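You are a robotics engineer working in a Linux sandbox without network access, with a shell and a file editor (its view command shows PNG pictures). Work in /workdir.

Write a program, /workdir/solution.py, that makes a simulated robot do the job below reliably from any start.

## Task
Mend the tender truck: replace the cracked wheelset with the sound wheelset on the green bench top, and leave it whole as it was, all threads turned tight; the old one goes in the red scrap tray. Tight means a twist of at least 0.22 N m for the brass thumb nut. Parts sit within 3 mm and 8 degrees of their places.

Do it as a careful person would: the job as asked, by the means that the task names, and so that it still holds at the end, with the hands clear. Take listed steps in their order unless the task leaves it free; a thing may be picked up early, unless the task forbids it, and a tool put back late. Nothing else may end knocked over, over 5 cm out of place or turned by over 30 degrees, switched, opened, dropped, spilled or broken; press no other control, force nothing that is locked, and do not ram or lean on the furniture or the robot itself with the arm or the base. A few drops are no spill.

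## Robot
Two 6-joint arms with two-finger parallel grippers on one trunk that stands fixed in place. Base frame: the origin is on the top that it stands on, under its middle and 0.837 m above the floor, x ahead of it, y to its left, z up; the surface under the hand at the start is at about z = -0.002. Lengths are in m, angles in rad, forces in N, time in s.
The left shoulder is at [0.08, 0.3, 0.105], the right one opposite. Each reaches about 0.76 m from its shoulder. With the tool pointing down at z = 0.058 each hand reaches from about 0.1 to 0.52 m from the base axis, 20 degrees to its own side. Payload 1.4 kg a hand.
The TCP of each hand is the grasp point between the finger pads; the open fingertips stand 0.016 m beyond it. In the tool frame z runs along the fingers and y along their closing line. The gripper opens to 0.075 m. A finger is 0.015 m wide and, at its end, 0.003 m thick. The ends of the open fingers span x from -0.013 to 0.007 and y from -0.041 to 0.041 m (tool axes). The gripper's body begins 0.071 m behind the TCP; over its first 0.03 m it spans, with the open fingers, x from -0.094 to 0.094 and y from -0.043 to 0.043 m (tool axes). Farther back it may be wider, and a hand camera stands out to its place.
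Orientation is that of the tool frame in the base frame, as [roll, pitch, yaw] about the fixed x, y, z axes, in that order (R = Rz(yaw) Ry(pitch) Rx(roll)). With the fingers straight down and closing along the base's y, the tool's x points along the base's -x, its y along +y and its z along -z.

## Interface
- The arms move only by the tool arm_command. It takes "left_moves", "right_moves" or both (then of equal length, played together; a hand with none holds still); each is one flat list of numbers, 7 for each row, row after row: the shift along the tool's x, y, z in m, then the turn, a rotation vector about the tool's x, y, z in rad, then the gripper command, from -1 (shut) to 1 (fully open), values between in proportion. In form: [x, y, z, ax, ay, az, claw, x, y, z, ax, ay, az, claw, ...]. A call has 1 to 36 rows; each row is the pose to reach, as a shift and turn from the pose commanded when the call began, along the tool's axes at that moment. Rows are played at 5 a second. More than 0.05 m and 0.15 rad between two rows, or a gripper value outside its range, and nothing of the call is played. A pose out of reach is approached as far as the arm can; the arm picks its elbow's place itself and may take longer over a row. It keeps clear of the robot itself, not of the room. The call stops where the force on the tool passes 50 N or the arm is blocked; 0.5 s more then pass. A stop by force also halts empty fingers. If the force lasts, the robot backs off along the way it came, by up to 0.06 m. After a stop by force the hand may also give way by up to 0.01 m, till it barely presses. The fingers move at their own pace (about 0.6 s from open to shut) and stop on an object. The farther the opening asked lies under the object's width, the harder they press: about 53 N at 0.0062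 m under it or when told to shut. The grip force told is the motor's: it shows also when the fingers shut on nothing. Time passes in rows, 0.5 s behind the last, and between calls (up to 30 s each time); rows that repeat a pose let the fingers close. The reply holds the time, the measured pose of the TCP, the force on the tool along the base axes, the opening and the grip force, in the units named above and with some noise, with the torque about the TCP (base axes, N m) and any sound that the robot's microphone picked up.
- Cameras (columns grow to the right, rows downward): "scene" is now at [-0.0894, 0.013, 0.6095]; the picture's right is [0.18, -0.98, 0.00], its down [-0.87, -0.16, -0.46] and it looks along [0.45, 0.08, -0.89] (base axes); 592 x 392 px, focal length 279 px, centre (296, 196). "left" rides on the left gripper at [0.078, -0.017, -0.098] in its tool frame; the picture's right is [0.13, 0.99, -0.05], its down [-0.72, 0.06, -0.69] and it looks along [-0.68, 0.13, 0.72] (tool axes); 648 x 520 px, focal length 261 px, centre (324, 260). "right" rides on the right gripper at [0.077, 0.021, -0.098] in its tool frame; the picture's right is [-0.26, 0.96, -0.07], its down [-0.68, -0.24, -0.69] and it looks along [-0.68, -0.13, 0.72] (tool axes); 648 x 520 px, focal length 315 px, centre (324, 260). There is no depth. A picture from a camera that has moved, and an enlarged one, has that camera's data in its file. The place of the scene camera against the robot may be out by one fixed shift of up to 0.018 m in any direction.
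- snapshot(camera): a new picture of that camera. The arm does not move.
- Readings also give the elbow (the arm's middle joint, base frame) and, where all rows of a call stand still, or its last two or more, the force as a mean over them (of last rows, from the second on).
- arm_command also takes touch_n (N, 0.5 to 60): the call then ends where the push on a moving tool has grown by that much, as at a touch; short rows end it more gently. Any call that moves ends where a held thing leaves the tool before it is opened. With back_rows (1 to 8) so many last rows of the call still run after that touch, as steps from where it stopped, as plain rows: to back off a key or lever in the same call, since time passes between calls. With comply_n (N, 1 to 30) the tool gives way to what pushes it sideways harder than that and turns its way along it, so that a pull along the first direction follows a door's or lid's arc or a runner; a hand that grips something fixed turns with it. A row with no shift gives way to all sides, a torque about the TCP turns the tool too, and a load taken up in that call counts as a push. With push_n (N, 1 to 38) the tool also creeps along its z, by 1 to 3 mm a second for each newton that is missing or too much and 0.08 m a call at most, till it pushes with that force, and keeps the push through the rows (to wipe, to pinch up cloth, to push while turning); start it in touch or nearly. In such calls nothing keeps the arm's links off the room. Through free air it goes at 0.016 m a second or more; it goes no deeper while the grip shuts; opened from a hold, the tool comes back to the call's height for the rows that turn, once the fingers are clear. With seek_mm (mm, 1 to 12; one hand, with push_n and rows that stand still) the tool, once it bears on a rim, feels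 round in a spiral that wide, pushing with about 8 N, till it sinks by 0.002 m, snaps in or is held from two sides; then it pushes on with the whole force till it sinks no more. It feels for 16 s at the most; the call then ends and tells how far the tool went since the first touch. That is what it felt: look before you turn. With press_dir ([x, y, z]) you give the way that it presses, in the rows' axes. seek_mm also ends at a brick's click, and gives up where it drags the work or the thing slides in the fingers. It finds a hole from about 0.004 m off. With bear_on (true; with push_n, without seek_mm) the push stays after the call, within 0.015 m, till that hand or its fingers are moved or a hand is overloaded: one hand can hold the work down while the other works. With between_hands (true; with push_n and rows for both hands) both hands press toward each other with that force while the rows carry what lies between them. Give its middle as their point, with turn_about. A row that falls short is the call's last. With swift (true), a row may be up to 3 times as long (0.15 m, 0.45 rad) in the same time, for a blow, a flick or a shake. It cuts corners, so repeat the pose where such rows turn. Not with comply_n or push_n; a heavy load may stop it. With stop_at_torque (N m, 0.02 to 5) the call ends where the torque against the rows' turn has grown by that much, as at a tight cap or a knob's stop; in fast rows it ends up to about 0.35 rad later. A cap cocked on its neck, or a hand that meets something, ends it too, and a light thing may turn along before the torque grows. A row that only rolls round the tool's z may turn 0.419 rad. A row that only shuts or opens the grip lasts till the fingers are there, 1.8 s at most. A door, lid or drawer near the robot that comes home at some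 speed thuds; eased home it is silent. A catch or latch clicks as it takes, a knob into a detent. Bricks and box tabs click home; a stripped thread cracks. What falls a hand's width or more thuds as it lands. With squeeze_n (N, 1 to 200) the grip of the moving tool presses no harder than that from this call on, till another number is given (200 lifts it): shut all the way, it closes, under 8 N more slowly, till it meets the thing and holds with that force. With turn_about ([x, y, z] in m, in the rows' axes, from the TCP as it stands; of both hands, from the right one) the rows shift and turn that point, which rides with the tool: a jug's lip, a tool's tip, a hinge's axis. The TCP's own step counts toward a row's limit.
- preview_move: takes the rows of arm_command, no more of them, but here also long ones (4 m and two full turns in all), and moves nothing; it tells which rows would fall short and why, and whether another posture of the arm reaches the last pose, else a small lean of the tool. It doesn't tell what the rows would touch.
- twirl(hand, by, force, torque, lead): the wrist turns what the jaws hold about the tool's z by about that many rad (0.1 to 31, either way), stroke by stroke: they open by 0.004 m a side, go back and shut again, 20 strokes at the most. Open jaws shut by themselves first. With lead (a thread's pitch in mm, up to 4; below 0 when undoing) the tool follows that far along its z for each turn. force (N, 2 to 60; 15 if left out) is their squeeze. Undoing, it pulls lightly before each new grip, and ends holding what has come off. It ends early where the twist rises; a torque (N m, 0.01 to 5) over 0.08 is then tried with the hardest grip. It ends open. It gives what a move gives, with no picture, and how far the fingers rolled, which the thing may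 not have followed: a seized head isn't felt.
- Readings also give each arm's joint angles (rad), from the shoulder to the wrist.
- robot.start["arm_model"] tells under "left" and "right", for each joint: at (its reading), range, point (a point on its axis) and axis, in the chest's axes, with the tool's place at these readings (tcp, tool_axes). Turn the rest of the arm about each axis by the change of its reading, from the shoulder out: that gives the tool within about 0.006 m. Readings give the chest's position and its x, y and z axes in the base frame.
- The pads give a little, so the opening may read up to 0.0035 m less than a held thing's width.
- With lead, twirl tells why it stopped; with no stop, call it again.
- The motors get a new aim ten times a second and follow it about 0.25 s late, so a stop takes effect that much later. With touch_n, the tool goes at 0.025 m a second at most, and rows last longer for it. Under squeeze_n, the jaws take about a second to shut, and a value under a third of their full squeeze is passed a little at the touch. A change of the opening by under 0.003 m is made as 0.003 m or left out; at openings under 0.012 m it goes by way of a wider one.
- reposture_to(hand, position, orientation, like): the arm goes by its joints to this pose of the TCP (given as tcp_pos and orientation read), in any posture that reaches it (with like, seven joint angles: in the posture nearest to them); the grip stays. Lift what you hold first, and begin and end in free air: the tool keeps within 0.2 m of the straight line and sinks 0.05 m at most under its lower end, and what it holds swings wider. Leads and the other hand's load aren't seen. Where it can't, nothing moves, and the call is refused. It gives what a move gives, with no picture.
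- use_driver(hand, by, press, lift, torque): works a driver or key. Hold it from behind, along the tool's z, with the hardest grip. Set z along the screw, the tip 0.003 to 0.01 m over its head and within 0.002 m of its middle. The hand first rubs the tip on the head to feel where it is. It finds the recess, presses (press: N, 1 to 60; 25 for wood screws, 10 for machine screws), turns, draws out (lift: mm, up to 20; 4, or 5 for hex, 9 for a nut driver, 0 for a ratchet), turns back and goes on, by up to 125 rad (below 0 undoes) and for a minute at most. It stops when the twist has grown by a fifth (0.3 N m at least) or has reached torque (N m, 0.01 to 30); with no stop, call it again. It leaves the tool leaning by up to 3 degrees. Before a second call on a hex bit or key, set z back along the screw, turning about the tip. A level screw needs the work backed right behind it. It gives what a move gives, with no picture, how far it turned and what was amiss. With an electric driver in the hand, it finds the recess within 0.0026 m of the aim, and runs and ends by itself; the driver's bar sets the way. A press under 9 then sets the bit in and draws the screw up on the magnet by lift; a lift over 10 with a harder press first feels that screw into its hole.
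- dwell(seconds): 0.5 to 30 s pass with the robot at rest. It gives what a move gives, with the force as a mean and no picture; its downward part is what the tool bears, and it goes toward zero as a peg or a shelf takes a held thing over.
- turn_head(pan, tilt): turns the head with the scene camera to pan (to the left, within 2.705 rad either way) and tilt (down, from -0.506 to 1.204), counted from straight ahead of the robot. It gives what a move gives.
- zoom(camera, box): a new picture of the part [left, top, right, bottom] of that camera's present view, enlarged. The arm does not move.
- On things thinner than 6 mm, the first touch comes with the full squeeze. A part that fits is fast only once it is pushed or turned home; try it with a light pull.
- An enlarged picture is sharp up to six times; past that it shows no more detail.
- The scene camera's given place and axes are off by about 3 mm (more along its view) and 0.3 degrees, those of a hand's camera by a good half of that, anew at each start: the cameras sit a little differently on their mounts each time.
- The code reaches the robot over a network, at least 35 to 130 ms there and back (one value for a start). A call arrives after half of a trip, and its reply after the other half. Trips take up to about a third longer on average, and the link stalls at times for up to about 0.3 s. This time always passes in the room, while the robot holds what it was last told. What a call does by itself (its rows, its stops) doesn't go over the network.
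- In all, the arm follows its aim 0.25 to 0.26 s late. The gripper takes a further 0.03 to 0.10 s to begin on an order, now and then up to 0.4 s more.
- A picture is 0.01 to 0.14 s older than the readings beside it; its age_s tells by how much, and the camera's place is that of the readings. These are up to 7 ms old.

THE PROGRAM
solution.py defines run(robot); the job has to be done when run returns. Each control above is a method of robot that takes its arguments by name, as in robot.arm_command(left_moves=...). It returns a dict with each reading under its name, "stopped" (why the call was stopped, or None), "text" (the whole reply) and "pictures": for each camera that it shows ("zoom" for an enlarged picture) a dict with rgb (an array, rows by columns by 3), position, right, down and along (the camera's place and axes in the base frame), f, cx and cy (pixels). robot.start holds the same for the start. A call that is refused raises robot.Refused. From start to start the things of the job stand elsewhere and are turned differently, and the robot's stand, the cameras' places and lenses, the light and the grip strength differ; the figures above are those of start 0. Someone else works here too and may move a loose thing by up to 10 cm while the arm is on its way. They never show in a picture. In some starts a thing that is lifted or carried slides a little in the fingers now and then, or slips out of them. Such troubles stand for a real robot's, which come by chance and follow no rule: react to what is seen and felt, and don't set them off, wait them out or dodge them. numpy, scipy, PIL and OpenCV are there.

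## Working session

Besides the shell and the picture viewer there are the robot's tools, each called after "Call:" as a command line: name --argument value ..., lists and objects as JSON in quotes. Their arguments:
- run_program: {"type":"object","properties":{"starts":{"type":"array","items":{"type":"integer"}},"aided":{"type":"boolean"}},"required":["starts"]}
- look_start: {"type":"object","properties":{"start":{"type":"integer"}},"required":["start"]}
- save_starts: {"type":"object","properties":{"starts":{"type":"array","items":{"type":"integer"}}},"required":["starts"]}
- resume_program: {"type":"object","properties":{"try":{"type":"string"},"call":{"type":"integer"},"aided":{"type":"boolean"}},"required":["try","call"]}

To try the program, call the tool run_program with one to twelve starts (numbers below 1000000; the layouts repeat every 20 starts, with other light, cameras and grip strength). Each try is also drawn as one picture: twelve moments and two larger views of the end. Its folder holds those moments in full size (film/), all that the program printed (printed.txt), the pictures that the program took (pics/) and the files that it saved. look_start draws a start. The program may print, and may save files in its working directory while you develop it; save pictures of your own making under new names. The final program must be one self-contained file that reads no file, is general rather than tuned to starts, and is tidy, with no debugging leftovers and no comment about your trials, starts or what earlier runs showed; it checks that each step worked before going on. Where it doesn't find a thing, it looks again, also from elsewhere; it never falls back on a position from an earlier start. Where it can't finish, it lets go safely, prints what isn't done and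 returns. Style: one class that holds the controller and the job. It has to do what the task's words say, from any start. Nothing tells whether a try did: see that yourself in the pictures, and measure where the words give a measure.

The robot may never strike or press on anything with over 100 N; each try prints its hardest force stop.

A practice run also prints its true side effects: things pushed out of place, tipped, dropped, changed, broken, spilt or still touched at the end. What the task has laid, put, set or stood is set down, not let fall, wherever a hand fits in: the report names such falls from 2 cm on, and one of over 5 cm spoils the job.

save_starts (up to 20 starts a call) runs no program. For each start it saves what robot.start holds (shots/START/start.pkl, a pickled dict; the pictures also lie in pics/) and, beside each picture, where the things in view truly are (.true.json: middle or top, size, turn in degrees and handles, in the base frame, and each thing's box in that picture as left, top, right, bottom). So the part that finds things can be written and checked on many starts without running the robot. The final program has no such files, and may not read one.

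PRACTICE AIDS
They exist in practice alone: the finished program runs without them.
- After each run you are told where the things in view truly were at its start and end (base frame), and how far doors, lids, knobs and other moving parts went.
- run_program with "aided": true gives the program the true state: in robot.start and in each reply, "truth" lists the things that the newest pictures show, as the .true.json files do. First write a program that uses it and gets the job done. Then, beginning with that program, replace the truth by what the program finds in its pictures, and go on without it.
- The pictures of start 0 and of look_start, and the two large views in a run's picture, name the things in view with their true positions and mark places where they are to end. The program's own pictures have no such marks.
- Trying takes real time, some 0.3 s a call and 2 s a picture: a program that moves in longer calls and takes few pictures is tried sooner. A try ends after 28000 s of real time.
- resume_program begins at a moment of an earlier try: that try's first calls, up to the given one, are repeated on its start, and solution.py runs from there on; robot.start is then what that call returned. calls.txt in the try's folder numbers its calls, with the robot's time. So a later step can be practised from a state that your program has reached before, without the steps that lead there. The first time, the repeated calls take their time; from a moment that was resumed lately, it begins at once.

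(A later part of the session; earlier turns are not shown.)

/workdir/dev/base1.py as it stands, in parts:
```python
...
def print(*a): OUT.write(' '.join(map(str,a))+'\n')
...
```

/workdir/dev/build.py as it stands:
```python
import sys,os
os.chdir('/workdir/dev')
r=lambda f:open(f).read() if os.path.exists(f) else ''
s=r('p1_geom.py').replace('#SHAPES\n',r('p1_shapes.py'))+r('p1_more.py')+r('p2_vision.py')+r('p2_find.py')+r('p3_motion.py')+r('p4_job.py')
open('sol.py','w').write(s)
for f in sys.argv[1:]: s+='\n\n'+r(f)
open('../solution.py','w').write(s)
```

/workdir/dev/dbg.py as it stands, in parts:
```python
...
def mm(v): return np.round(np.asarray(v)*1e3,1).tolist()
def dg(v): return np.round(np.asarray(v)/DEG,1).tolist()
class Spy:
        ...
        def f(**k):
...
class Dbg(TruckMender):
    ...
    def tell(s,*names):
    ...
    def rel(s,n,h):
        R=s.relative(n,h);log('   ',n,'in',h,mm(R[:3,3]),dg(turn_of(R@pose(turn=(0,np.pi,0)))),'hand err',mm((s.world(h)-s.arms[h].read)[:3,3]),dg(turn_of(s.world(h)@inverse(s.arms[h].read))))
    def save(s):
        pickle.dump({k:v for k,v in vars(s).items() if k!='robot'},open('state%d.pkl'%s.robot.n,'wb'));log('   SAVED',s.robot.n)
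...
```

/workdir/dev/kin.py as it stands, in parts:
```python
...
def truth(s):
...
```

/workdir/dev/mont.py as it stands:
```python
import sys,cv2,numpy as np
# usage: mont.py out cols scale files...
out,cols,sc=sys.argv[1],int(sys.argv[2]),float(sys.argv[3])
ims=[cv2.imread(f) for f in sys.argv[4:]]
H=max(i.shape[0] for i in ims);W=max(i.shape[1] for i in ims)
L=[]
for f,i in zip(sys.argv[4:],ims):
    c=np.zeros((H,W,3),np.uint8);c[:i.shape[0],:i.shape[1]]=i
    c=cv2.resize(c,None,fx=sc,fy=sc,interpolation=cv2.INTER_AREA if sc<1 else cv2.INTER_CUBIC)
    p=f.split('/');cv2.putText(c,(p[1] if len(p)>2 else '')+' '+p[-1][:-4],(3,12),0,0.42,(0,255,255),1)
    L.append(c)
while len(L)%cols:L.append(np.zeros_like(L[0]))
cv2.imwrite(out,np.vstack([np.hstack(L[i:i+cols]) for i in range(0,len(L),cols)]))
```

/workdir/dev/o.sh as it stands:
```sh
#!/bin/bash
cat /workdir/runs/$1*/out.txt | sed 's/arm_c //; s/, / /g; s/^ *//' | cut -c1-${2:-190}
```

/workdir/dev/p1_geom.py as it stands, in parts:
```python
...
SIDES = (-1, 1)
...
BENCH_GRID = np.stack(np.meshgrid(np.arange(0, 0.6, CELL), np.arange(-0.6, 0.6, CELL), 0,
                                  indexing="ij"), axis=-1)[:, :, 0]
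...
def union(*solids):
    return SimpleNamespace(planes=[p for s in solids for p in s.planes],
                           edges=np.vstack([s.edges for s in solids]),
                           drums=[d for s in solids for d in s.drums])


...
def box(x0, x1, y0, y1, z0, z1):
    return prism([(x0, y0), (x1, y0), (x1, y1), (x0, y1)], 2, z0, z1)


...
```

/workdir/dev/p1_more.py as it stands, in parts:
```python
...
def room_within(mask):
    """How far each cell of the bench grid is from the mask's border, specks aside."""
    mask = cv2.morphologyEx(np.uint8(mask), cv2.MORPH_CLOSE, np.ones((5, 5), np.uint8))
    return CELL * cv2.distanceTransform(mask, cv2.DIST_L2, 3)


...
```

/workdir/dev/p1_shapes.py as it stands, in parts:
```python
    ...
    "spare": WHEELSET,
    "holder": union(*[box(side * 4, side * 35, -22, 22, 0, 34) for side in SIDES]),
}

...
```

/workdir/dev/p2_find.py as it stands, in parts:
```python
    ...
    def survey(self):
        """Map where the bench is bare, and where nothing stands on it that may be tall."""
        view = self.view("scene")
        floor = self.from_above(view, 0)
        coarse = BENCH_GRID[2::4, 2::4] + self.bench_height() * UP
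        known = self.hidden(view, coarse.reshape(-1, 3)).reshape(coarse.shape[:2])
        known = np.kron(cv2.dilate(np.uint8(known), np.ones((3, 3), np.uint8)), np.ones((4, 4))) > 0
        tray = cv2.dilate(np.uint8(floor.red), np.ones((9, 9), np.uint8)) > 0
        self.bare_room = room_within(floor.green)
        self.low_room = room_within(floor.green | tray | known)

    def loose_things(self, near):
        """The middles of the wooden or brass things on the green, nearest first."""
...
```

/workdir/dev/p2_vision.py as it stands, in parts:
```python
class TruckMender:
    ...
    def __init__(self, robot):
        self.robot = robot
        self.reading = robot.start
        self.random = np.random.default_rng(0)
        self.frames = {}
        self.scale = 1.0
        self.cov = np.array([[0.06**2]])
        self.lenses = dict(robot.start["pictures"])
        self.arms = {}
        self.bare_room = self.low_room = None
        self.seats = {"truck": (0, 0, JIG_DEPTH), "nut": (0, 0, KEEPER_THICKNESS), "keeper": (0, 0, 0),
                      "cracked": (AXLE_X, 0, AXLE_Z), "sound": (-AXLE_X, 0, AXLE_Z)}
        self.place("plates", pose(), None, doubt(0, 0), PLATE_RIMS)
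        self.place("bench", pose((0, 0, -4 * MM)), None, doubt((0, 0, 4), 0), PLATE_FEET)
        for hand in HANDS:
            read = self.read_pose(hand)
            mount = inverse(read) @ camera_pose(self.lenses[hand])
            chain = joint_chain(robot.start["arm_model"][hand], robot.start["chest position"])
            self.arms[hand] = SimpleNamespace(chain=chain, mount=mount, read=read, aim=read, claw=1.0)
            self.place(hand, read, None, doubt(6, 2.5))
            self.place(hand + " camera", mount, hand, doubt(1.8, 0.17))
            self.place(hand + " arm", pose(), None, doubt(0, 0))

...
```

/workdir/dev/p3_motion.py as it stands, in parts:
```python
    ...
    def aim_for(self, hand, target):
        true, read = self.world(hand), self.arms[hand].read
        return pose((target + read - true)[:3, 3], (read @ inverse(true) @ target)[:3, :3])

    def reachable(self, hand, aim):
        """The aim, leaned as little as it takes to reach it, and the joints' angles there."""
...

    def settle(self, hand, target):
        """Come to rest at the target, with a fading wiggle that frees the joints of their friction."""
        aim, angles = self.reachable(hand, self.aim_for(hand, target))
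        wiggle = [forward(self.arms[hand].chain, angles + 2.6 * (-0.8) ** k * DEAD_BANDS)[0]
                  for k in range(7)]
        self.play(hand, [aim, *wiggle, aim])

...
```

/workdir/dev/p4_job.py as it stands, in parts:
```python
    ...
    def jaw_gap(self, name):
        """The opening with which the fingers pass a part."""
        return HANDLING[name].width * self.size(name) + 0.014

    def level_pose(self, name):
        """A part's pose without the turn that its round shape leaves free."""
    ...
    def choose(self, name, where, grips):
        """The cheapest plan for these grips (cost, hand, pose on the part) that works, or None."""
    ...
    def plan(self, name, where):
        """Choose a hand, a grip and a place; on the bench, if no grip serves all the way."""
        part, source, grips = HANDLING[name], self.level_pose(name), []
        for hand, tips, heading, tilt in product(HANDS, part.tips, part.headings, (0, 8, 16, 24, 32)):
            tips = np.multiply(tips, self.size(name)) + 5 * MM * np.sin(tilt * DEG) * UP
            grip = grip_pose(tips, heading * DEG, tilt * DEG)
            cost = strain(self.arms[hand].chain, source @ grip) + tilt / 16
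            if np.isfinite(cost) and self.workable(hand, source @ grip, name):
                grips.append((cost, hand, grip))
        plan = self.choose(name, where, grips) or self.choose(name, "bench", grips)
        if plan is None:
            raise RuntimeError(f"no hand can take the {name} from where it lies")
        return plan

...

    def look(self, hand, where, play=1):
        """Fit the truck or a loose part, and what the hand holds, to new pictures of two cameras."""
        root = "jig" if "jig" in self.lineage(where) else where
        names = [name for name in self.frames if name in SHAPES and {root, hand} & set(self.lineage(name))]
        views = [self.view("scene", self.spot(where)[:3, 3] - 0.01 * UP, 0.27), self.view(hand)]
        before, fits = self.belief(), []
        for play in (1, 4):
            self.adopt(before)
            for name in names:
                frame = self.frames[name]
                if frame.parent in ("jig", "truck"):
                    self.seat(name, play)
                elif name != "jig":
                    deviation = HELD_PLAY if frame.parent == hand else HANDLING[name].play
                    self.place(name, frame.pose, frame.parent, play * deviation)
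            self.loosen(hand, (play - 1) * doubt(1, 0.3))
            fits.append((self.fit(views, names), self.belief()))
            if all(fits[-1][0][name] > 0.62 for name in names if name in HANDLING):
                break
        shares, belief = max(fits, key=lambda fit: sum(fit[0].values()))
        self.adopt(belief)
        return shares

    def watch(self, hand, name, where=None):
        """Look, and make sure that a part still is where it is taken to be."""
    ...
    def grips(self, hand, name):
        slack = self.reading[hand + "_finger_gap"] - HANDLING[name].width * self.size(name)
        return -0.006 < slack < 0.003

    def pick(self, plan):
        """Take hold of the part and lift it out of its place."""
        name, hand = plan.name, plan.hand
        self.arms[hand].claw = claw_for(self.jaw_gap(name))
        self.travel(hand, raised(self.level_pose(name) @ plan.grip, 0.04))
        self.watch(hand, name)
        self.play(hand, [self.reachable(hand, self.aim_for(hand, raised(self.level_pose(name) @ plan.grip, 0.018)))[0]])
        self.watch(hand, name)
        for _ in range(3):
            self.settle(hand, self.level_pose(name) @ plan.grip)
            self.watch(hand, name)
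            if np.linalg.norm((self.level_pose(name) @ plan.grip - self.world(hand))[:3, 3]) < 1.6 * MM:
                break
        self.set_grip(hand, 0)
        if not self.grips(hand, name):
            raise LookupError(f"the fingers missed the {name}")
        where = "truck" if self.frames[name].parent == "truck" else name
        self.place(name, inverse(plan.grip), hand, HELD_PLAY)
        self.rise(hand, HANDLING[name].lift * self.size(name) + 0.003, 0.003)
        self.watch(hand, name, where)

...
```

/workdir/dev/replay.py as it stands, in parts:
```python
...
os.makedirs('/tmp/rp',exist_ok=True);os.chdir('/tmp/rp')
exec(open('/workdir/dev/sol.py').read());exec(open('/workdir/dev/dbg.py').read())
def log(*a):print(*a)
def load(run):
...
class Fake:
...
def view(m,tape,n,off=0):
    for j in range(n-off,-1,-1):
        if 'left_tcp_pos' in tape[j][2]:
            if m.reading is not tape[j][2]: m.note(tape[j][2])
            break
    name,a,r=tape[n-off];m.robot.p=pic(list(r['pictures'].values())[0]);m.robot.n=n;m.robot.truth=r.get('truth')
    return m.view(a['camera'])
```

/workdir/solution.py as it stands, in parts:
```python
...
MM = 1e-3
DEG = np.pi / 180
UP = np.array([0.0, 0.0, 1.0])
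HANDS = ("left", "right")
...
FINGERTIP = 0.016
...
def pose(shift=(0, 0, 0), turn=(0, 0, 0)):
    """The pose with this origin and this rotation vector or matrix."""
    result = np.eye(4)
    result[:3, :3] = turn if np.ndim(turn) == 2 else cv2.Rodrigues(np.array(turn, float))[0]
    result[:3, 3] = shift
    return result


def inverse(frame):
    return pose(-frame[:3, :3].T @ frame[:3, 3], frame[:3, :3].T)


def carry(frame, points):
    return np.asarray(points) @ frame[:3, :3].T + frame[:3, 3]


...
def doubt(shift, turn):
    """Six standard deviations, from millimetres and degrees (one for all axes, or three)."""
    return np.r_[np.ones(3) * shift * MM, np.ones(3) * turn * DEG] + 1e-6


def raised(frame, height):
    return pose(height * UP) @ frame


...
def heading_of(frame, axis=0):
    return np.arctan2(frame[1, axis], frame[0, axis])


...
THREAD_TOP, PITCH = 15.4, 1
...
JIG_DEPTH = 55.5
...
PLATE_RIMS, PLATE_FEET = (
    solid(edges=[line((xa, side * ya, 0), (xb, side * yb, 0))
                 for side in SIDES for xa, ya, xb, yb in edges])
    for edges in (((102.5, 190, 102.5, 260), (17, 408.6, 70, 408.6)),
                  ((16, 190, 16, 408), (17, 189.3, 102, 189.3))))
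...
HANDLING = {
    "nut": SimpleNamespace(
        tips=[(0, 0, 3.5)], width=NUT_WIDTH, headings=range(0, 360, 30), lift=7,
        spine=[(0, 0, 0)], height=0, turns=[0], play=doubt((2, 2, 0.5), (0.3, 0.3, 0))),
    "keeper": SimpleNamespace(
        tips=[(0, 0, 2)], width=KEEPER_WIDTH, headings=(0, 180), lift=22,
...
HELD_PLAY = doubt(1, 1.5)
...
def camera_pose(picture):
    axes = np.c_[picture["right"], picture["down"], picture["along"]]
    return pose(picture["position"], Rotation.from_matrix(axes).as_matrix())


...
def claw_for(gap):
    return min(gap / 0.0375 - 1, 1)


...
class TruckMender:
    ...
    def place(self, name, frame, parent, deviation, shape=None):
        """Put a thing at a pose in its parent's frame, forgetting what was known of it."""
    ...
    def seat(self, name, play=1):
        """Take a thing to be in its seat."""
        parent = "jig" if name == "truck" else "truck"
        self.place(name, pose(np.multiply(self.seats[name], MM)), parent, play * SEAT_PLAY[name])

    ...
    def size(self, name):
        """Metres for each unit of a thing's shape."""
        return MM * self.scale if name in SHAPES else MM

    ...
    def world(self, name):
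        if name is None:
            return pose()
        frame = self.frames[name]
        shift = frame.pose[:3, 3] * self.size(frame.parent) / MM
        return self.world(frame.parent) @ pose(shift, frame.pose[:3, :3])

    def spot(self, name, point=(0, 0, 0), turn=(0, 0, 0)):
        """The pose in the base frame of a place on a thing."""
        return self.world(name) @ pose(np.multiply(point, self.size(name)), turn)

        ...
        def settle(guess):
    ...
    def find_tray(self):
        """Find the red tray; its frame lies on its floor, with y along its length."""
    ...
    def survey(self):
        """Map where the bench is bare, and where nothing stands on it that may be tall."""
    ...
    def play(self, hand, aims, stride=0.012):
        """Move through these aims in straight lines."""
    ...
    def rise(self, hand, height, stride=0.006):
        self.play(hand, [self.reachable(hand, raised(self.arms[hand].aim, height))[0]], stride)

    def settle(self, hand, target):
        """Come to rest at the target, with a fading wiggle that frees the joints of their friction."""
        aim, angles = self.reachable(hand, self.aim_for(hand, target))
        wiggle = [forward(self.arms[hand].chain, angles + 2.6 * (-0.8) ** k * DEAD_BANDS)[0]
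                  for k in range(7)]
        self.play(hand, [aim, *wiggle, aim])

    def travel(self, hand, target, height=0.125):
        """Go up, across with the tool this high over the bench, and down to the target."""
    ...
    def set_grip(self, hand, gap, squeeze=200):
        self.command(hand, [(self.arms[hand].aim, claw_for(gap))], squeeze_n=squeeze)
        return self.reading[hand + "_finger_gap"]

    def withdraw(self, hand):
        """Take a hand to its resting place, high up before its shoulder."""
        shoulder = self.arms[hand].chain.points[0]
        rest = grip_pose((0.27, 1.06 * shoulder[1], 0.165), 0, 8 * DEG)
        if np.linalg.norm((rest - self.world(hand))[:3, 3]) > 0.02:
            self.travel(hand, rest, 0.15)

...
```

```bash
cd /workdir && python3 dev/mont.py /tmp/a.png 2 0.7 runs/010_start1/f302_0s.jpg runs/010_start1/f302_1r.jpg runs/010_start1/f336_0s.jpg runs/010_start1/f336_1r.jpg; cat dev/t2.py dev/x1.py; ls runs/006_start2 runs/007_start1 runs/011_start2
```

```text
import pickle,time,cal
from sol import *
G,Ws=pickle.load(open('cal4.pkl','rb'))
class Fake:
    def snapshot(s,camera):return {'pictures':{camera:s.p}}
for run,w in zip(('005_start0','005_start7','005_start4'),Ws):
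    L=pickle.load(open(f'../runs/{run}/log.pkl','rb'));F=Fake();F.start=L[0][2];m=TruckMender(F)
    def V(c,p):F.p=p;return m.view(c)
    m.place('scene camera',w.world('scene'),None,doubt(0,0));print(run,(turn_of(inverse(w.T0['scene'])@w.T['scene'])/DEG).round(2))
    for side,i in((1,5),(-1,6)):
        out=[]
        for xa, ya, xb, yb in ((17, 190, 17, 410), (103, 190, 103, 260),(17, 190, 103, 190), (17, 410, 70, 410)):
            m.place('p',pose(),None,doubt((4,4,0),0),solid(edges=[line((xa, side * ya, 0), (xb, side * yb, 0))]))
            q=m.fit([V('scene',L[i][2]['pictures']['zoom'])],['p']);out.append(m.world('p')[int(ya==yb),3]*1e3+(xa if xa==xb else side*ya))
        print(np.round(out,1))
def trial(m):
    for h in HANDS:
        m.withdraw(h)
        m.fit([m.view(h)],[h]);log(mm((m.frames[h+' camera'].pose-m.arms[h].mount)[:3,3]))
    m.set_up_head();log(m.find_truck());m.tell('truck','nut','keeper','cracked')
    log(m.find_tray());log(m.find('spare',m.world('truck')[:3,3]));m.tell('spare')
    p=m.world('nut')[:3,3]
    h=min(HANDS,key=lambda h:np.linalg.norm(p-m.arms[h].chain.points[0]));a=m.arms[h]
    v=p-a.chain.points[0];hd=np.arctan2(v[1],v[0])
    names=['jig','truck',*m.seats]
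    T=lambda:grip_pose(m.spot('nut',(0,0,2.5))[:3,3],hd)
    def look():
        m.fit([m.view(h),m.view('scene',p,0.26)],names);m.rel('nut',h);m.tell('nut')
    m.travel(h,raised(T(),0.04));look()
    m.set_grip(h,0.045)
    m.glide(h,raised(T(),0.016));look()
    m.glide(h,T());look();m.tell('truck')
    m.set_grip(h,0,squeeze_n=15);look()
    for i in range(6):
        r=m.note(m.robot.twirl(hand=h,by=-12,force=30,lead=-1.0));a.aim=a.read
        m.loosen('nut',doubt((.3,.3,2),0));look()
        if r[h+'_gripper_force']>3:break
    a.claw=-1;m.attach('nut',h,doubt(1,2));m.glide(h,raised(m.world(h),0.015));look()
runs/006_start2:
calls.txt
film
film.png
log.pkl
out.txt
pics
printed.txt
solution.py

runs/007_start1:
calls.txt
f002_0l.jpg
f004_0r.jpg
f008_0s.jpg
f008_1s.jpg
f010_0s.jpg
f013_0s.jpg
f016_0r.jpg
f016_1s.jpg
f020_0r.jpg
f020_1s.jpg
f023_0r.jpg
f023_1s.jpg
f026_0r.jpg
f026_1s.jpg
f029_0r.jpg
f029_1s.jpg
f032_0r.jpg
f032_1s.jpg
film
film.png
out.txt
pics
printed.txt
solution.py
tape.pkl

runs/011_start2:
calls.txt
film
film.png
out.txt
pics
printed.txt
solution.py
tape.pkl
```

View /tmp/a.png

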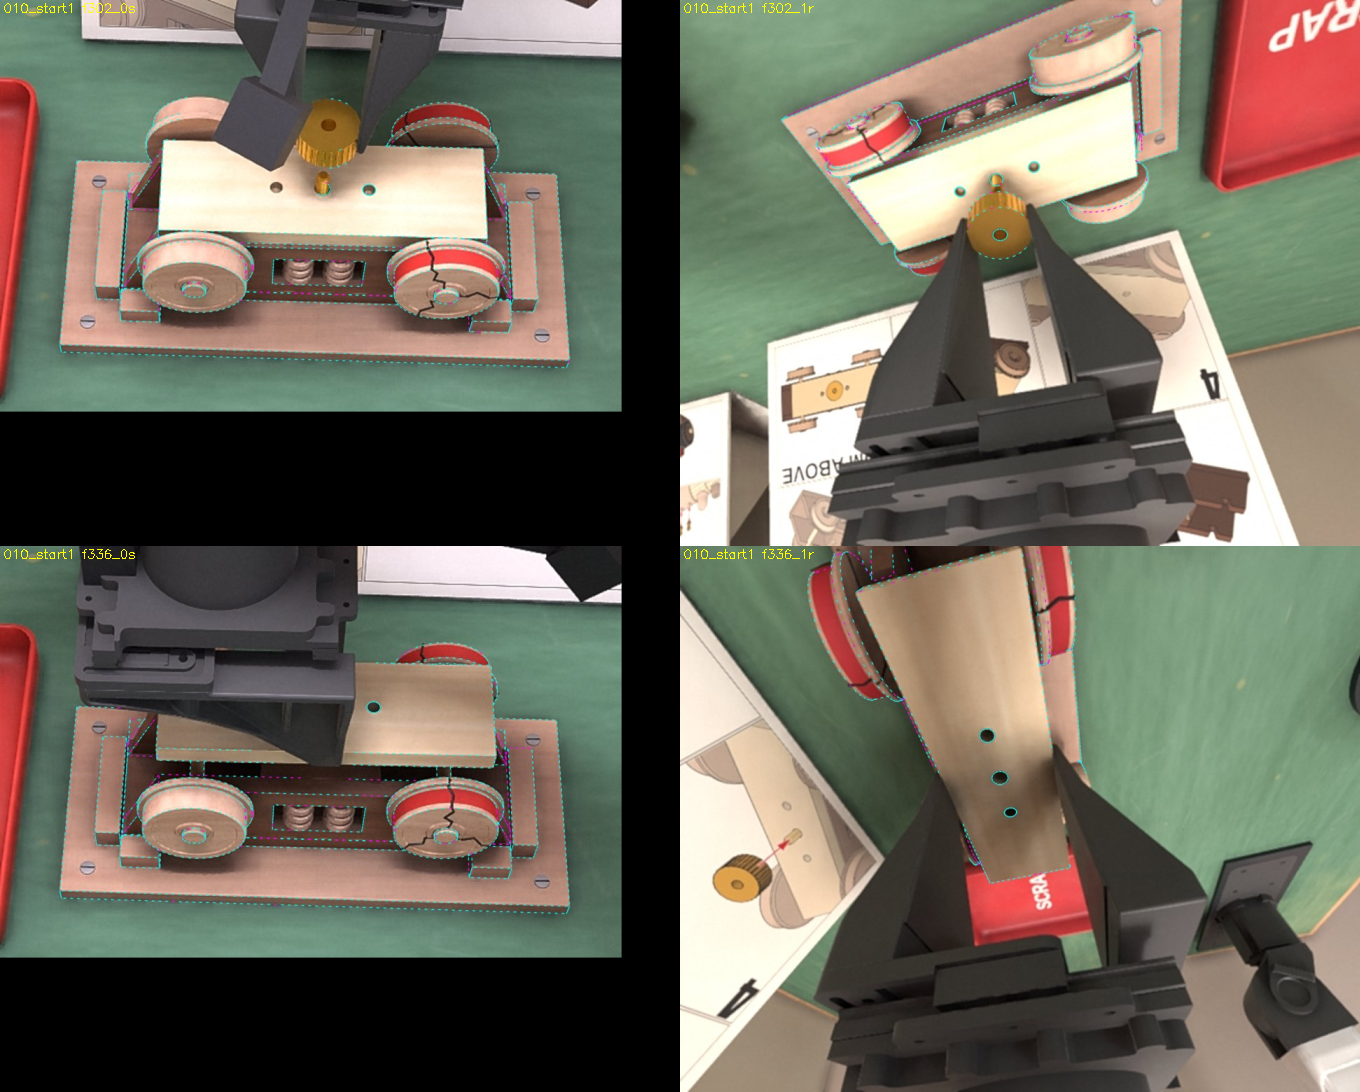

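```bash
cd /workdir/dev && ls -la --time-style=full-iso ../runs/011*/out.txt ../runs/011*/solution.py | cut -c30-; tail -qn1 ../runs/011*/out.txt; ./o.sh 007 | head -22; python3 - <<'E'
import pickle,numpy as np
d=pickle.load(open('/workdir/shots/1/start.pkl','rb'));print(np.array(d['arm_model']['right']['range']))
E
python3 - <<'E'
import re
s=open('/workdir/dev/p4_job.py').read()
head=s[:s.index('    def pick(self, plan):')]
head=head.replace('def look(self, hand, where, play=1):','def look(self, hand, where):')
head=head.replace('''        plan = self.choose(name, where, grips) or self.choose(name, "bench", grips)
        if plan is None:''','''        plan = grips and (self.choose(name, where, grips) or self.choose(name, "bench", grips))
        if not plan:''')
tail='''    def approach(self, hand, name, grip):
        """Bring the open fingers round a part, looking on the way."""
        for other in HANDS:
            if other != hand:
                self.withdraw(other)
        self.arms[hand].claw = claw_for(self.jaw_gap(name))
        self.travel(hand, raised(self.level_pose(name) @ grip, 0.04))
        self.watch(hand, name)
        self.glide(hand, raised(self.level_pose(name) @ grip, 0.02))
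        self.watch(hand, name)
        self.centre(hand, name, grip)

    def centre(self, hand, name, grip):
        for _ in range(3):
            self.settle(hand, self.level_pose(name) @ grip)
            self.watch(hand, name)
            if np.linalg.norm((self.level_pose(name) @ grip - self.world(hand))[:3, 3]) < 1.6 * MM:
                break

    def pick(self, plan):
        """Take hold of the part and lift it out of its place."""
        name, hand = plan.name, plan.hand
        self.approach(hand, name, plan.grip)
        self.set_grip(hand, 0)
        if not self.grips(hand, name):
            raise LookupError(f"the fingers missed the {name}")
        where = "truck" if self.frames[name].parent == "truck" else name
        self.place(name, inverse(plan.grip), hand, HELD_PLAY)
        self.rise(hand, HANDLING[name].lift * self.size(name) + 0.003, 0.003)
        self.watch(hand, name, where)

    def hand_for(self, plan):
        """The hand's pose that brings the part to its place, as it now sits in the fingers."""
        return self.world(plan.where) @ plan.place @ inverse(self.frames[plan.name].pose)

    def carry_to(self, plan, rise):
        hang = 0.035 if HANDLING[plan.name].height else 0.003
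        self.travel(plan.hand, raised(self.hand_for(plan), rise), 0.115 + hang)

    def set_down(self, plan):
        """Lower the part until the bench or the tray bears it."""
        arm = self.arms[plan.hand]
        self.carry_to(plan, 0.035)
        self.watch(plan.hand, plan.name)
        self.glide(plan.hand, raised(self.hand_for(plan), 0.004))
        for _ in range(10):
            height = arm.read[2, 3]
            self.rise(plan.hand, -0.003)
            if height - arm.read[2, 3] < 1.2 * MM and (arm.read - arm.aim)[2, 3] > 4 * MM:
                self.play(plan.hand, [arm.read])
                return
        raise LookupError(f"the {plan.name} met nothing to stand on")

    def insert(self, plan):
        """Feel the part into its seat on the truck, looking after every step."""
        name, hand, arm = plan.name, plan.hand, self.arms[plan.hand]
        hover = HANDLING[name].lift * self.size(name)
        self.carry_to(plan, hover + 0.01)
        self.watch(hand, name, "truck")
        trim = np.zeros(3)
        for attempt in range(12):
            stray = np.r_[self.random.normal(0, 0.2 * MM * min(attempt // 2, 4), 2), hover]
            for _ in range(3):
                self.settle(hand, pose(trim + stray) @ self.hand_for(plan))
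                self.watch(hand, name, "truck")
                miss = (self.world("truck") @ plan.place - self.world(name))[:3, 3] + stray
                trim = (trim + 0.7 * miss).clip(-2 * MM, 2 * MM)
                if np.linalg.norm(miss[:2]) < 0.6 * MM:
                    break
            height, sunk = hover, np.inf
            while sunk > 4 * MM:
                self.rise(hand, (arm.read - arm.aim)[2, 3] - min(height + 0.004, 0.01), 0.002)
                self.watch(hand, name, "truck")
                sunk = height - (self.world(name) - self.world("truck") @ plan.place)[2, 3]
                height -= sunk
                if height < 1.5 * MM:
                    self.play(hand, [arm.read])
                    return
            hover = height + 0.003
        raise RuntimeError(f"the {name} does not go into its seat")

    def let_go(self, plan):
        self.set_grip(plan.hand, self.jaw_gap(plan.name))
        if plan.where == "truck":
            self.seat(plan.name)
        else:
            self.place(plan.name, plan.place, plan.where, HANDLING[plan.name].play)
        self.rise(plan.hand, 0.025)
        self.watch(plan.hand, plan.name)

    def move(self, name, where):
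        """Bring a part to the bench, the tray or its seat."""
        for _ in range(6):
            self.survey()
            plan = self.plan(name, where)
            self.pick(plan)
            if plan.where == "truck":
                self.insert(plan)
            else:
                self.set_down(plan)
            self.let_go(plan)
            if plan.where == where:
                return
'''
open('/workdir/dev/p4_job.py','w').write(head+tail)
E
cat > x6.py <<'E'
RESUME=('010_start1',370)
def trial(m):
    m.seats['spare']=m.seats['cracked'];m.seats['nut']=(0,0,THREAD_TOP);m.seats['truck']=(0,0,JIG_DEPTH)
    log(list(m.frames),[f.parent for f in m.frames.values()])
    log(m.find_tray(),mm(m.world('tray')[:3,3]),dg(heading_of(m.world('tray'))),[t for t in m.robot.truth if 'tray' in t['name']])
    m.move('cracked','tray');m.save()
    m.view('scene',m.spot('truck',(54,0,0))[:3,3],.1)
    m.move('spare','truck');m.save()
    m.move('keeper','truck');m.save()
    m.move('nut','truck');m.save()
E
python3 - <<'E'
s=open('/workdir/dev/dbg.py').read()
s=s.replace("    def save(s):","""    def watch(s,h,n,w=None):
        try: super().watch(h,n,w)
        finally: s.rel(n,h);s.tell(n)
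    def plan(s,n,w):
        t=time.process_time();p=super().plan(n,w);G=s.world(p.where)@p.place
        log('PLAN',n,p.where,p.hand,'tips',mm(carry(p.grip,(0,0,FINGERTIP))),'head',dg(heading_of(p.grip,1)-np.pi/2),'tilt',dg(np.arccos(-p.grip[2,2])),'goal',mm(G[:3,3]),dg(heading_of(G)),'%.1fs'%(time.process_time()-t));return p
    def save(s):""")
open('/workdir/dev/dbg.py','w').write(s)
E
python3 build.py dbg.py x6.py
cat > t8.py <<'E'
# planner offline on all layouts
import sys;sys.path.insert(0,'/workdir/dev')
from kin import truth
exec(open('/workdir/dev/replay.py').read())
def setup(s):
    F=Fake();F.start=pickle.load(open(f'/workdir/shots/{s}/start.pkl','rb'));m=Dbg(F);T=truth(s);F.p=F.start['pictures']['scene']
    tr=T['walnut tender truck'];m.scale=T['maple keeper plate']['size'][0]/.14 if 0 else max(T['maple keeper plate']['size'])/.14
    k=np.array(T['maple keeper plate']['centre']);bz=k[2]-60*MM*m.scale
    m.place('bench',pose((0,0,bz)),None,doubt(0,0),PLATE_FEET);m.place('scene camera',camera_pose(F.p),None,doubt(0,0))
    d=np.array(T['cracked wheelset']['centre'])-k
    m.place('jig',pose((*k[:2],0),np.arctan2(d[1],d[0])*UP),'bench',doubt(0,0))
    for n in m.seats:m.seat(n)
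    m.seats['spare']=m.seats['cracked']
    t=T['red scrap tray'];m.place('tray',pose((*t['centre'][:2],.004),(t['yaw']+(90 if t['size'][0]>t['size'][1] else 0))*DEG*UP),'bench',doubt(0,0))
    t=T['spare'];m.place('spare',pose((*t['centre'][:2],t['centre'][2]-bz),t['yaw']*DEG*UP),'bench',doubt(0,0))
    return m,T
if __name__=='__main__':
  for s in map(int,sys.argv[1:]):
    m,T=setup(s);print('---',s,mm(m.world('truck')[:3,3]),dg(heading_of(m.world('truck'))),'spare',mm(m.world('spare')[:2,3]),T['spare']['yaw']);m.survey()
    try:
      for n,w in(('nut','bench'),('keeper','bench'),('cracked','tray'),('spare','truck'),('keeper','truck'),('nut','truck')):
        for i in range(3):
            p=m.plan(n,w)
            if p.where=='truck':m.seat(n)
            else:m.place(n,p.place,p.where,doubt(0,0))
            if p.where==w:break
    except RuntimeError as e:print('FAIL',e)
E
OMP_NUM_THREADS=1 python3 t8.py 0 1 8 10
```

```text
5 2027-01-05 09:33:16.932205882 +0000 ../runs/011_start1/out.txt
9 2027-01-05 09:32:29.031659309 +0000 ../runs/011_start1/solution.py
4 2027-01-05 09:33:18.788205960 +0000 ../runs/011_start2/out.txt
9 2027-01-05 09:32:29.646548769 +0000 ../runs/011_start2/solution.py
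6 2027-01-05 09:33:16.808205876 +0000 ../runs/011_start4/out.txt
9 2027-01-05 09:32:29.532995218 +0000 ../runs/011_start4/solution.py
real 47 s
real 48 s
real 47 s
1 2s l n8 aim[267.8 318.0 180.8]  at [269.0 317.7 181.6] F [1.0 0.1 1.6] Tz 0.04 gap 75.1 0.1 q [1.44 -0.07]  
fit@2 left left=0.00 s=1.0000
[0.0 0.0 0.0]
3 4s r n7 aim[267.8 -318.0 180.8]  at [268.4 -318.5 180.7] F [1.5 0.0 0.8] Tz -0.04 gap 75.1 0.1 q [1.43 -0.08]  
fit@4 right right=0.00 s=1.0000
[0.0 0.0 0.0]
fit@8 scene+scene plates=0.98 bench=0.99 s=1.0000
fit@10 scene jig=0.93 truck=0.60 nut=0.86 keeper=0.94 cracked=0.79 sound=0.81 s=0.9833
True
truck in truck [0.0 0.0 0.0] [0.0 0.0 0.0] | true [0.283 -0.043 0.036] -92.0 0 err [-1.0 0.4 4.3] scale 0.9833 true 0.9886 bench 0.0 [-0.005]
nut in truck [-0.0 -0.0 8.9] [-0.0 -0.0 -0.0] | true [0.283 -0.043 0.067] -92.0 0 err [-1.0 0.4 3.7]
keeper in truck [-0.0 -0.0 -0.0] [0.0 -0.0 -0.0] | true [0.283 -0.043 0.055] -92.0 0 err [-1.0 0.4 4.0]
cracked in truck [54.0 -0.1 -5.4] [0.1 -0.0 0.0] | true [0.281 -0.096 0.046] -92.0 0 err [-1.1 0.3 3.3]
[0.2875     0.1575     0.00402069]
fit@13 scene spare=0.74 s=0.9832
fit@13 scene spare=0.63 s=0.9832
fit@13 scene spare=0.46 s=0.9834
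True
spare in truck [194.2 -99.6 -27.3] [-0.1 0.7 -158.8] | true [0.177 -0.231 0.024] -71.0 11 err [-0.2 1.3 3.7]
14 15s r n16 aim[281.9 -42.6 121.8]  at [280.1 -43.8 123.0] F [1.4 1.8 1.2] Tz 0.0 gap 75.1 0.1 q [1.4 0.0]  
fit@16 right+scene jig=0.93 truck=0.60 nut=0.77 keeper=0.90 cracked=0.76 sound=0.75 s=0.9825
nut in right [-9.0 8.7 60.6] [-3.3 0.2 139.1] hand err [2.8 -8.7 1.3] [-2.7 0.8 -2.2]
[[-2.58309  3.01942]
 [-1.53589  2.05949]
 [ 0.       0.     ]
 [ 0.03491  3.05433]
 [-1.53589  1.53589]
 [ 0.03491  3.10669]
 [-2.05949  2.05949]]
--- 0 [311.0, 19.0, 58.2] -93.9 spare [167.0, -179.0] -68.0
PLAN nut bench left tips [0.0, 0.0, 3.8] head -60.0 tilt 0.0 goal [195.0, 15.0, -1.3] -33.9 0.4s
PLAN keeper bench left tips [0.0, 0.0, 2.1] head 0.0 tilt 0.0 goal [195.0, 30.0, -1.3] -93.9 0.1s
PLAN cracked tray left tips [0.0, -38.0, 11.8] head 0.0 tilt 0.0 goal [318.0, 274.0, 29.3] 54.0 0.1s
PLAN spare truck right tips [0.0, -38.0, 11.8] head -180.0 tilt 0.0 goal [307.0, -38.7, 52.4] -93.9 0.1s
PLAN keeper truck left tips [0.0, 0.0, 2.1] head 0.0 tilt 0.0 goal [311.0, 19.0, 58.2] -93.9 0.0s
PLAN nut truck left tips [0.0, 0.0, 3.8] head -90.0 tilt 0.0 goal [311.0, 19.0, 67.8] 56.1 0.3s
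--- 1 [283.0, -43.0, 50.6] -92.2 spare [177.0, -231.0] -71.0
PLAN nut bench right tips [0.0, 0.0, 3.5] head 60.0 tilt 0.0 goal [165.0, -30.0, -4.1] 27.8 0.4s
PLAN keeper bench right tips [0.0, 0.0, 2.0] head -180.0 tilt 0.0 goal [165.0, -30.0, -4.1] -92.2 0.1s
PLAN cracked tray left tips [0.0, -35.0, 11.5] head 0.0 tilt 8.0 goal [294.0, 160.0, 24.3] -93.0 0.1s
FAIL no hand can take the spare from where it lies
--- 8 [295.0, 81.0, 53.6] -83.5 spare [163.0, -105.0] 85.0
PLAN nut bench left tips [0.0, 0.0, 3.5] head -30.0 tilt 0.0 goal [165.0, 45.0, -1.1] -23.5 0.4s
PLAN keeper bench left tips [0.0, 0.0, 2.0] head 0.0 tilt 0.0 goal [165.0, 45.0, -1.1] -83.5 0.1s
PLAN cracked tray left tips [0.0, 35.0, 10.8] head 0.0 tilt 0.0 goal [279.0, 277.0, 27.3] -57.0 0.1s
FAIL no hand can take the spare from where it lies
--- 10 [350.0, 14.0, 60.1] -86.1 spare [352.0, -251.0] -112.0
PLAN nut bench left tips [0.0, 0.0, 3.8] head 0.0 tilt 0.0 goal [225.0, 15.0, 0.3] -86.1 0.4s
PLAN keeper bench left tips [0.0, 0.0, 2.9] head 0.0 tilt 8.0 goal [225.0, 30.0, 0.3] -86.1 0.1s
PLAN cracked tray left tips [0.0, -38.3, 12.6] head 0.0 tilt 8.0 goal [315.0, 256.0, 31.0] -56.0 0.1s
PLAN spare truck right tips [0.0, -38.3, 11.9] head -180.0 tilt 0.0 goal [354.0, -44.1, 54.3] -86.1 0.1s
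PLAN keeper truck left tips [0.0, 0.0, 2.9] head 0.0 tilt 8.0 goal [350.0, 14.0, 60.1] -86.1 0.1s
PLAN nut truck left tips [0.0, 0.0, 3.8] head -90.0 tilt 0.0 goal [350.0, 14.0, 69.9] 3.9 0.3s
```

```bash
cd /workdir/dev && python3 - <<'E'
s=open('p3_motion.py').read()
s=s.replace('''    def settle(self''','''    def glide(self, hand, target):
        self.play(hand, [self.reachable(hand, self.aim_for(hand, target))[0]])

    def settle(self''')
open('p3_motion.py','w').write(s)
s=open('p2_find.py').read()
s=s.replace('''        tray = cv2.dilate(np.uint8(floor.red), np.ones((9, 9), np.uint8)) > 0
        self.bare_room = room_within(floor.green)
        self.low_room = room_within(floor.green | tray | known)''','''        tray = cv2.dilate(np.uint8(floor.red), np.ones((9, 9), np.uint8)) > 0
        plates = (np.abs(BENCH_GRID[..., :2]) < (0.12, 0.42)).all(2)
        holder = np.linalg.norm(BENCH_GRID - self.holder, axis=2) < 0.075
        self.bare_room = room_within(floor.green)
        self.low_room = room_within(floor.green | tray | plates | holder | known)''')
open('p2_find.py','w').write(s)
s=open('p1_shapes.py').read()
s=s.replace('''    "holder": union(*[box(side * 4, side * 35, -22, 22, 0, 34) for side in SIDES]),\n''','')
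open('p1_shapes.py','w').write(s)
s=open('p2_vision.py').read()
s=s.replace("self.bare_room = self.low_room = None","self.bare_room = self.low_room = self.holder = None")
open('p2_vision.py','w').write(s)
s=open('t8.py').read()
s=s.replace("    return m,T","    m.holder=m.world('spare')[:3,3]\n    return m,T")
s=s.replace("            else:m.place(n,p.place,p.where,doubt(0,0))","""            else:
                m.place(n,p.place,p.where,doubt(0,0))
                if n=='nut':m.bare_room=np.minimum(m.bare_room,np.linalg.norm(BENCH_GRID-m.world(n)[:3,3],axis=2)-.016)""")
open('t8.py','w').write(s)
E
sed -i "s/^    log(list(m.frames)/    m.holder=m.world('spare')[:3,3]\n    log(list(m.frames)/" x6.py; python3 build.py dbg.py x6.py; OMP_NUM_THREADS=1 python3 t8.py $(seq 0 19) | sed 's/PLAN //; s/tips \[0.0, //; s/\.0//g; s/, / /g' | grep -v "^nut truck\|^keeper truck"
```

```text
--- 0 [311 19 58.2] -93.9 spare [167 -179] -68
nut bench left 0 3.8] head -60 tilt 0 goal [195 15 -1.3] -33.9 0.4s
keeper bench left 0 2.1] head 0 tilt 0 goal [120 15 -1.3] -93.9 0.1s
cracked tray left -38 11.8] head 0 tilt 0 goal [318 274 29.3] 54 0.1s
spare truck right 38 11.8] head -180 tilt 0 goal [307 -38.7 52.4] -93.9 0.1s
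--- 1 [283 -43 50.6] -92.2 spare [177 -231] -71
nut bench right 0 3.5] head 60 tilt 0 goal [165 -30 -4.1] 27.8 0.4s
keeper bench right 0 2] head -180 tilt 0 goal [135 90 -4.1] -92.2 0.1s
cracked tray left -35 11.5] head 0 tilt 8 goal [294 160 24.3] -93 0.1s
spare truck right 35 10.8] head -180 tilt 0 goal [281 -96.2 45.2] -92.2 0.1s
--- 2 [334 -37 56.3] -89 spare [362 -201] -69
nut bench right 0 3.6] head 30 tilt 0 goal [210 -30 -1.1] 61 0.4s
keeper bench right 0 2.1] head -180 tilt 0 goal [135 -15 -1.1] -89 0.1s
cracked tray left -36.8 12.1] head 0 tilt 8 goal [327 206 28.5] -64 0.1s
spare truck right 36.8 11.4] head 0 tilt 0 goal [335 -92.9 50.7] 91 0.1s
--- 3 [307 -33 49.4] -94.1 spare [243 -245] 59
nut bench right 0 3.6] head 60 tilt 0 goal [180 -15 -7.7] 25.9 0.4s
keeper bench right 0 2.1] head -180 tilt 0 goal [120 75 -7.7] -94.1 0.1s
cracked tray left -36.5 12] head 0 tilt 8 goal [331 203 21.8] -65 0.1s
spare truck right -36.5 11.3] head 0 tilt 0 goal [303 -88.4 43.8] 85.9 0.1s
--- 4 [254 -26 51.5] -88.9 spare [219 -216] 72
nut bench right 0 3.5] head 60 tilt 0 goal [120 -15 -3.6] 31.1 0.4s
keeper bench right 0 2] head -180 tilt 0 goal [120 90 -3.6] -58.9 0.1s
cracked tray left -35.2 10.9] head 0 tilt 0 goal [234 202 25.1] -79 0.1s
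spare truck right -35.2 10.9] head 0 tilt 0 goal [255 -79.6 46.2] 91.1 0.1s
--- 5 [259 16 57.3] -89 spare [175 -185] -71
nut bench left 0 3.6] head -60 tilt 0 goal [135 -0 -0.1] -29 0.4s
keeper bench right 0 2.1] head -180 tilt 0 goal [315 -210 -0.1] -119 0.1s
cracked tray left -36.8 11.4] head 0 tilt 0 goal [268 244 29.5] -59 0.1s
spare truck right 36.8 11.4] head -180 tilt 0 goal [260 -39.9 51.7] -89 0.1s
--- 6 [341 -28 50.5] -84.6 spare [230 -105] 71
nut bench right 0 3.5] head 30 tilt 0 goal [225 -0 -4.6] 65.4 0.4s
keeper bench right 0 2] head -180 tilt 0 goal [150 15 -4.6] -84.6 0.1s
cracked tray left -35.2 11.6] head 0 tilt 8 goal [314 196 24.1] -86 0.1s
spare truck right 35.2 10.9] head 0 tilt 0 goal [346 -81.4 45.2] 95.4 0.1s
--- 7 [253 7 47.7] -87.8 spare [174 -194] 105
nut bench left 0 3.4] head -60 tilt 0 goal [120 15 -5.9] -27.8 0.4s
keeper bench right 0 1.9] head -180 tilt 0 goal [285 -240 -5.9] -117.8 0.1s
cracked tray left 34.2 10.6] head 0 tilt 0 goal [230 224 22.1] -91 0.1s
spare truck right -34.2 10.6] head 0 tilt 0 goal [255 -45 42.5] 92.2 0.1s
--- 8 [295 81 53.6] -83.5 spare [163 -105] 85
nut bench left 0 3.5] head -30 tilt 0 goal [165 45 -1.1] -23.5 0.4s
keeper bench left 0 2] head 0 tilt 0 goal [120 120 -1.1] -113.5 0.1s
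cracked tray left 35 10.8] head 0 tilt 0 goal [279 277 27.3] -57 0.1s
spare truck left 35 10.8] head -180 tilt 0 goal [301 28.1 48.2] 96.5 0.1s
--- 9 [304 0 55.4] -87.9 spare [228 -247] -119
nut bench right 0 4.3] head 60 tilt 8 goal [180 30 -1.7] 2.1 0.7s
keeper bench left 0 2.1] head 0 tilt 0 goal [90 -90 -1.7] -117.9 0.1s
cracked tray left -36.5 12] head 0 tilt 8 goal [291 232 27.8] -88 0.1s
spare truck right 36.5 11.3] head -180 tilt 0 goal [306 -55.5 49.8] -87.9 0.1s
--- 10 [350 14 60.1] -86.1 spare [352 -251] -112
nut bench left 0 3.8] head 0 tilt 0 goal [225 15 0.3] -86.1 0.4s
keeper bench left 0 2.9] head 0 tilt 8 goal [150 -0 0.3] -86.1 0.1s
cracked tray left -38.3 12.6] head 0 tilt 8 goal [315 256 31] -56 0.1s
spare truck right -38.3 11.9] head -180 tilt 0 goal [354 -44.1 54.3] -86.1 0.1s
--- 11 [275 -28 49.5] -84.6 spare [298 -220] -122
nut bench right 0 3.5] head 60 tilt 0 goal [150 -30 -5.6] 35.4 0.4s
keeper bench left 0 2] head 0 tilt 0 goal [120 -120 -5.6] -54.6 0.1s
cracked tray left 35.2 11.6] head 0 tilt 8 goal [256 199 23.1] -93 0.1s
spare truck right 35.2 10.9] head -180 tilt 0 goal [280 -81.4 44.2] -84.6 0.1s
--- 12 [315 18 52.2] -87 spare [361 -212] 100
nut bench left 0 3.8] head -60 tilt 0 goal [195 15 -7.3] -27 0.4s
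keeper bench left 0 2.1] head 0 tilt 0 goal [120 -15 -7.3] -87 0.1s
cracked tray left -38 11.8] head 0 tilt 0 goal [303 245 23.3] -58 0.1s
spare truck right 38 11.8] head 0 tilt 0 goal [318 -39.8 46.4] 93 0.1s
--- 13 [204 -90 57.2] -93.9 spare [253 -319] -63
nut bench right 0 3.8] head 60 tilt 0 goal [75 -105 -2.3] 26.1 0.4s
keeper bench right 0 2.1] head -180 tilt 0 goal [90 90 -2.3] -63.9 0.1s
cracked tray left -38 12.5] head 0 tilt 8 goal [223 160 28.3] -81 0.1s
spare truck right 38 11.8] head 0 tilt 0 goal [200 -147.7 51.4] 86.1 0.1s
--- 14 [348 1 56.2] -96 spare [240 -174] -60
nut bench left 0 3.7] head -90 tilt 0 goal [225 15 -2.4] -6 0.4s
keeper bench right 0 2.8] head -180 tilt 8 goal [150 -0 -2.4] -96 0.1s
cracked tray left -37.5 12.3] head 0 tilt 8 goal [381 236 27.8] -73 0.1s
spare truck right 37.5 11.6] head -180 tilt 0 goal [342 -55.8 50.5] -96 0.1s
--- 15 [247 22 47.6] -91.1 spare [291 -199] 93
nut bench left 0 3.4] head -60 tilt 0 goal [135 15 -6.3] -31.1 0.4s
keeper bench left 0 1.9] head 0 tilt 0 goal [135 -105 -6.3] -61.1 0.1s
cracked tray left 34.5 10.7] head 0 tilt 0 goal [237 249 21.8] -87 0.1s
spare truck right -34.5 10.7] head 0 tilt 0 goal [246 -30.4 42.4] 88.9 0.1s
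--- 16 [284 -46 55.2] -86 spare [164 -164] -50
nut bench right 0 3.7] head 60 tilt 0 goal [150 -30 -3.4] 4 0.4s
keeper bench right 0 2.1] head -180 tilt 0 goal [315 -255 -3.4] -146 0.1s
cracked tray left -37.5 12.3] head 0 tilt 8 goal [235 198 26.8] -77 0.1s
spare truck right 37.5 11.6] head -180 tilt 0 goal [288 -102.9 49.5] -86 0.1s
--- 17 [333 -93 53.3] -91 spare [346 -336] -61
nut bench right 0 3.7] head 30 tilt 0 goal [195 -60 -5] 29 0.4s
keeper bench right 0 2.1] head -180 tilt 0 goal [120 -30 -5] -91 0.1s
cracked tray right -37.3 12.9] head -180 tilt 16 goal [332 148 25] -89 0.1s
spare truck right 37.3 11.5] head 0 tilt 0 goal [332 -149.7 47.6] 89 0.1s
--- 18 [341 6 58.2] -84.1 spare [265 -187] -56
nut bench left 0 3.8] head -90 tilt 0 goal [210 15 -1.3] 35.9 0.3s
keeper bench left 0 2.8] head 0 tilt 8 goal [135 -0 -1.3] -84.1 0.1s
cracked tray left -38 12.5] head 0 tilt 8 goal [309 253 29.3] -58 0.1s
spare truck right 38 11.8] head 0 tilt 0 goal [347 -51.6 52.4] 95.9 0.1s
--- 19 [320 -61 49.4] -91 spare [169 -190] -72
nut bench right 0 3.6] head 30 tilt 0 goal [195 -45 -7.7] 59 0.4s
keeper bench right 0 2.1] head -180 tilt 0 goal [120 -30 -7.7] -91 0.1s
cracked tray left -36.5 12.7] head 0 tilt 16 goal [299 175 21.8] -91 0.1s
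spare truck right 36.5 11.3] head -180 tilt 0 goal [319 -116.5 43.8] -91 0.1s
```

Call:
resume_program --try "010_start1" --call 370 --aided true

```text
start 1: the program ran to its end; ended at 513 s after 145 calls; force stops 0; side effects: the hand isn't clear of tt nut; picture: runs/012_start1/film.png
truly, at the start (base frame, m): sound wheelset middle [0.285, 0.011, 0.046], turned -92.0 degrees; sound wheelset middle [0.177, -0.231, 0.024], turned -71.0 degrees; maple keeper plate middle [0.283, -0.043, 0.055], turned -92.0 degrees; brass thumb nut middle [0.283, -0.043, 0.067], turned -92.0 degrees; cracked wheelset middle [0.281, -0.096, 0.046], turned -92.0 degrees; red scrap tray top [0.294, 0.16, -0.001], turned -93.0 degrees; tender truck leaflet middle [0.499, -0.14, 0.122], turned -93.0 degrees; round smokebox front middle [0.288, -0.427, 0.016], turned -80.0 degrees; red scrap tray middle [0.294, 0.16, 0.008], turned -93.0 degrees; notched wheelset holder middle [0.178, -0.231, 0.012], turned -71.0 degrees; walnut tender truck middle [0.283, -0.043, 0.036], turned -92.0 degrees; brass bell middle [0.161, -0.466, 0.02], turned -92.0 degrees; tall oak dome middle [0.159, -0.517, 0.024], turned -92.0 degrees; long dowel-hole holder middle [0.158, -0.539, 0.003], turned -92.0 degrees; red headlamp middle [0.157, -0.568, 0.019], turned -2.0 degrees; banded locomotive boiler middle [0.284, -0.655, 0.047], turned -92.0 degrees
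truly, at the end (base frame, m): sound wheelset middle [0.284, 0.01, 0.046], turned -92.0 degrees; sound wheelset middle [0.283, -0.096, 0.046], turned -92.0 degrees; maple keeper plate middle [0.284, -0.043, 0.055], turned -92.0 degrees; brass thumb nut middle [0.284, -0.043, 0.073], turned -163.0 degrees; cracked wheelset middle [0.293, 0.158, 0.024], turned -93.0 degrees; red scrap tray top [0.294, 0.16, -0.001], turned -93.0 degrees; walnut tender truck middle [0.284, -0.043, 0.036], turned -92.0 degrees; tender truck leaflet middle [0.499, -0.14, 0.122], turned -93.0 degrees; red scrap tray middle [0.294, 0.16, 0.008], turned -93.0 degrees; notched wheelset holder middle [0.178, -0.231, 0.012], turned -71.0 degrees; round smokebox front middle [0.288, -0.427, 0.016], turned -80.0 degrees; brass bell middle [0.161, -0.466, 0.02], turned -92.0 degrees
```

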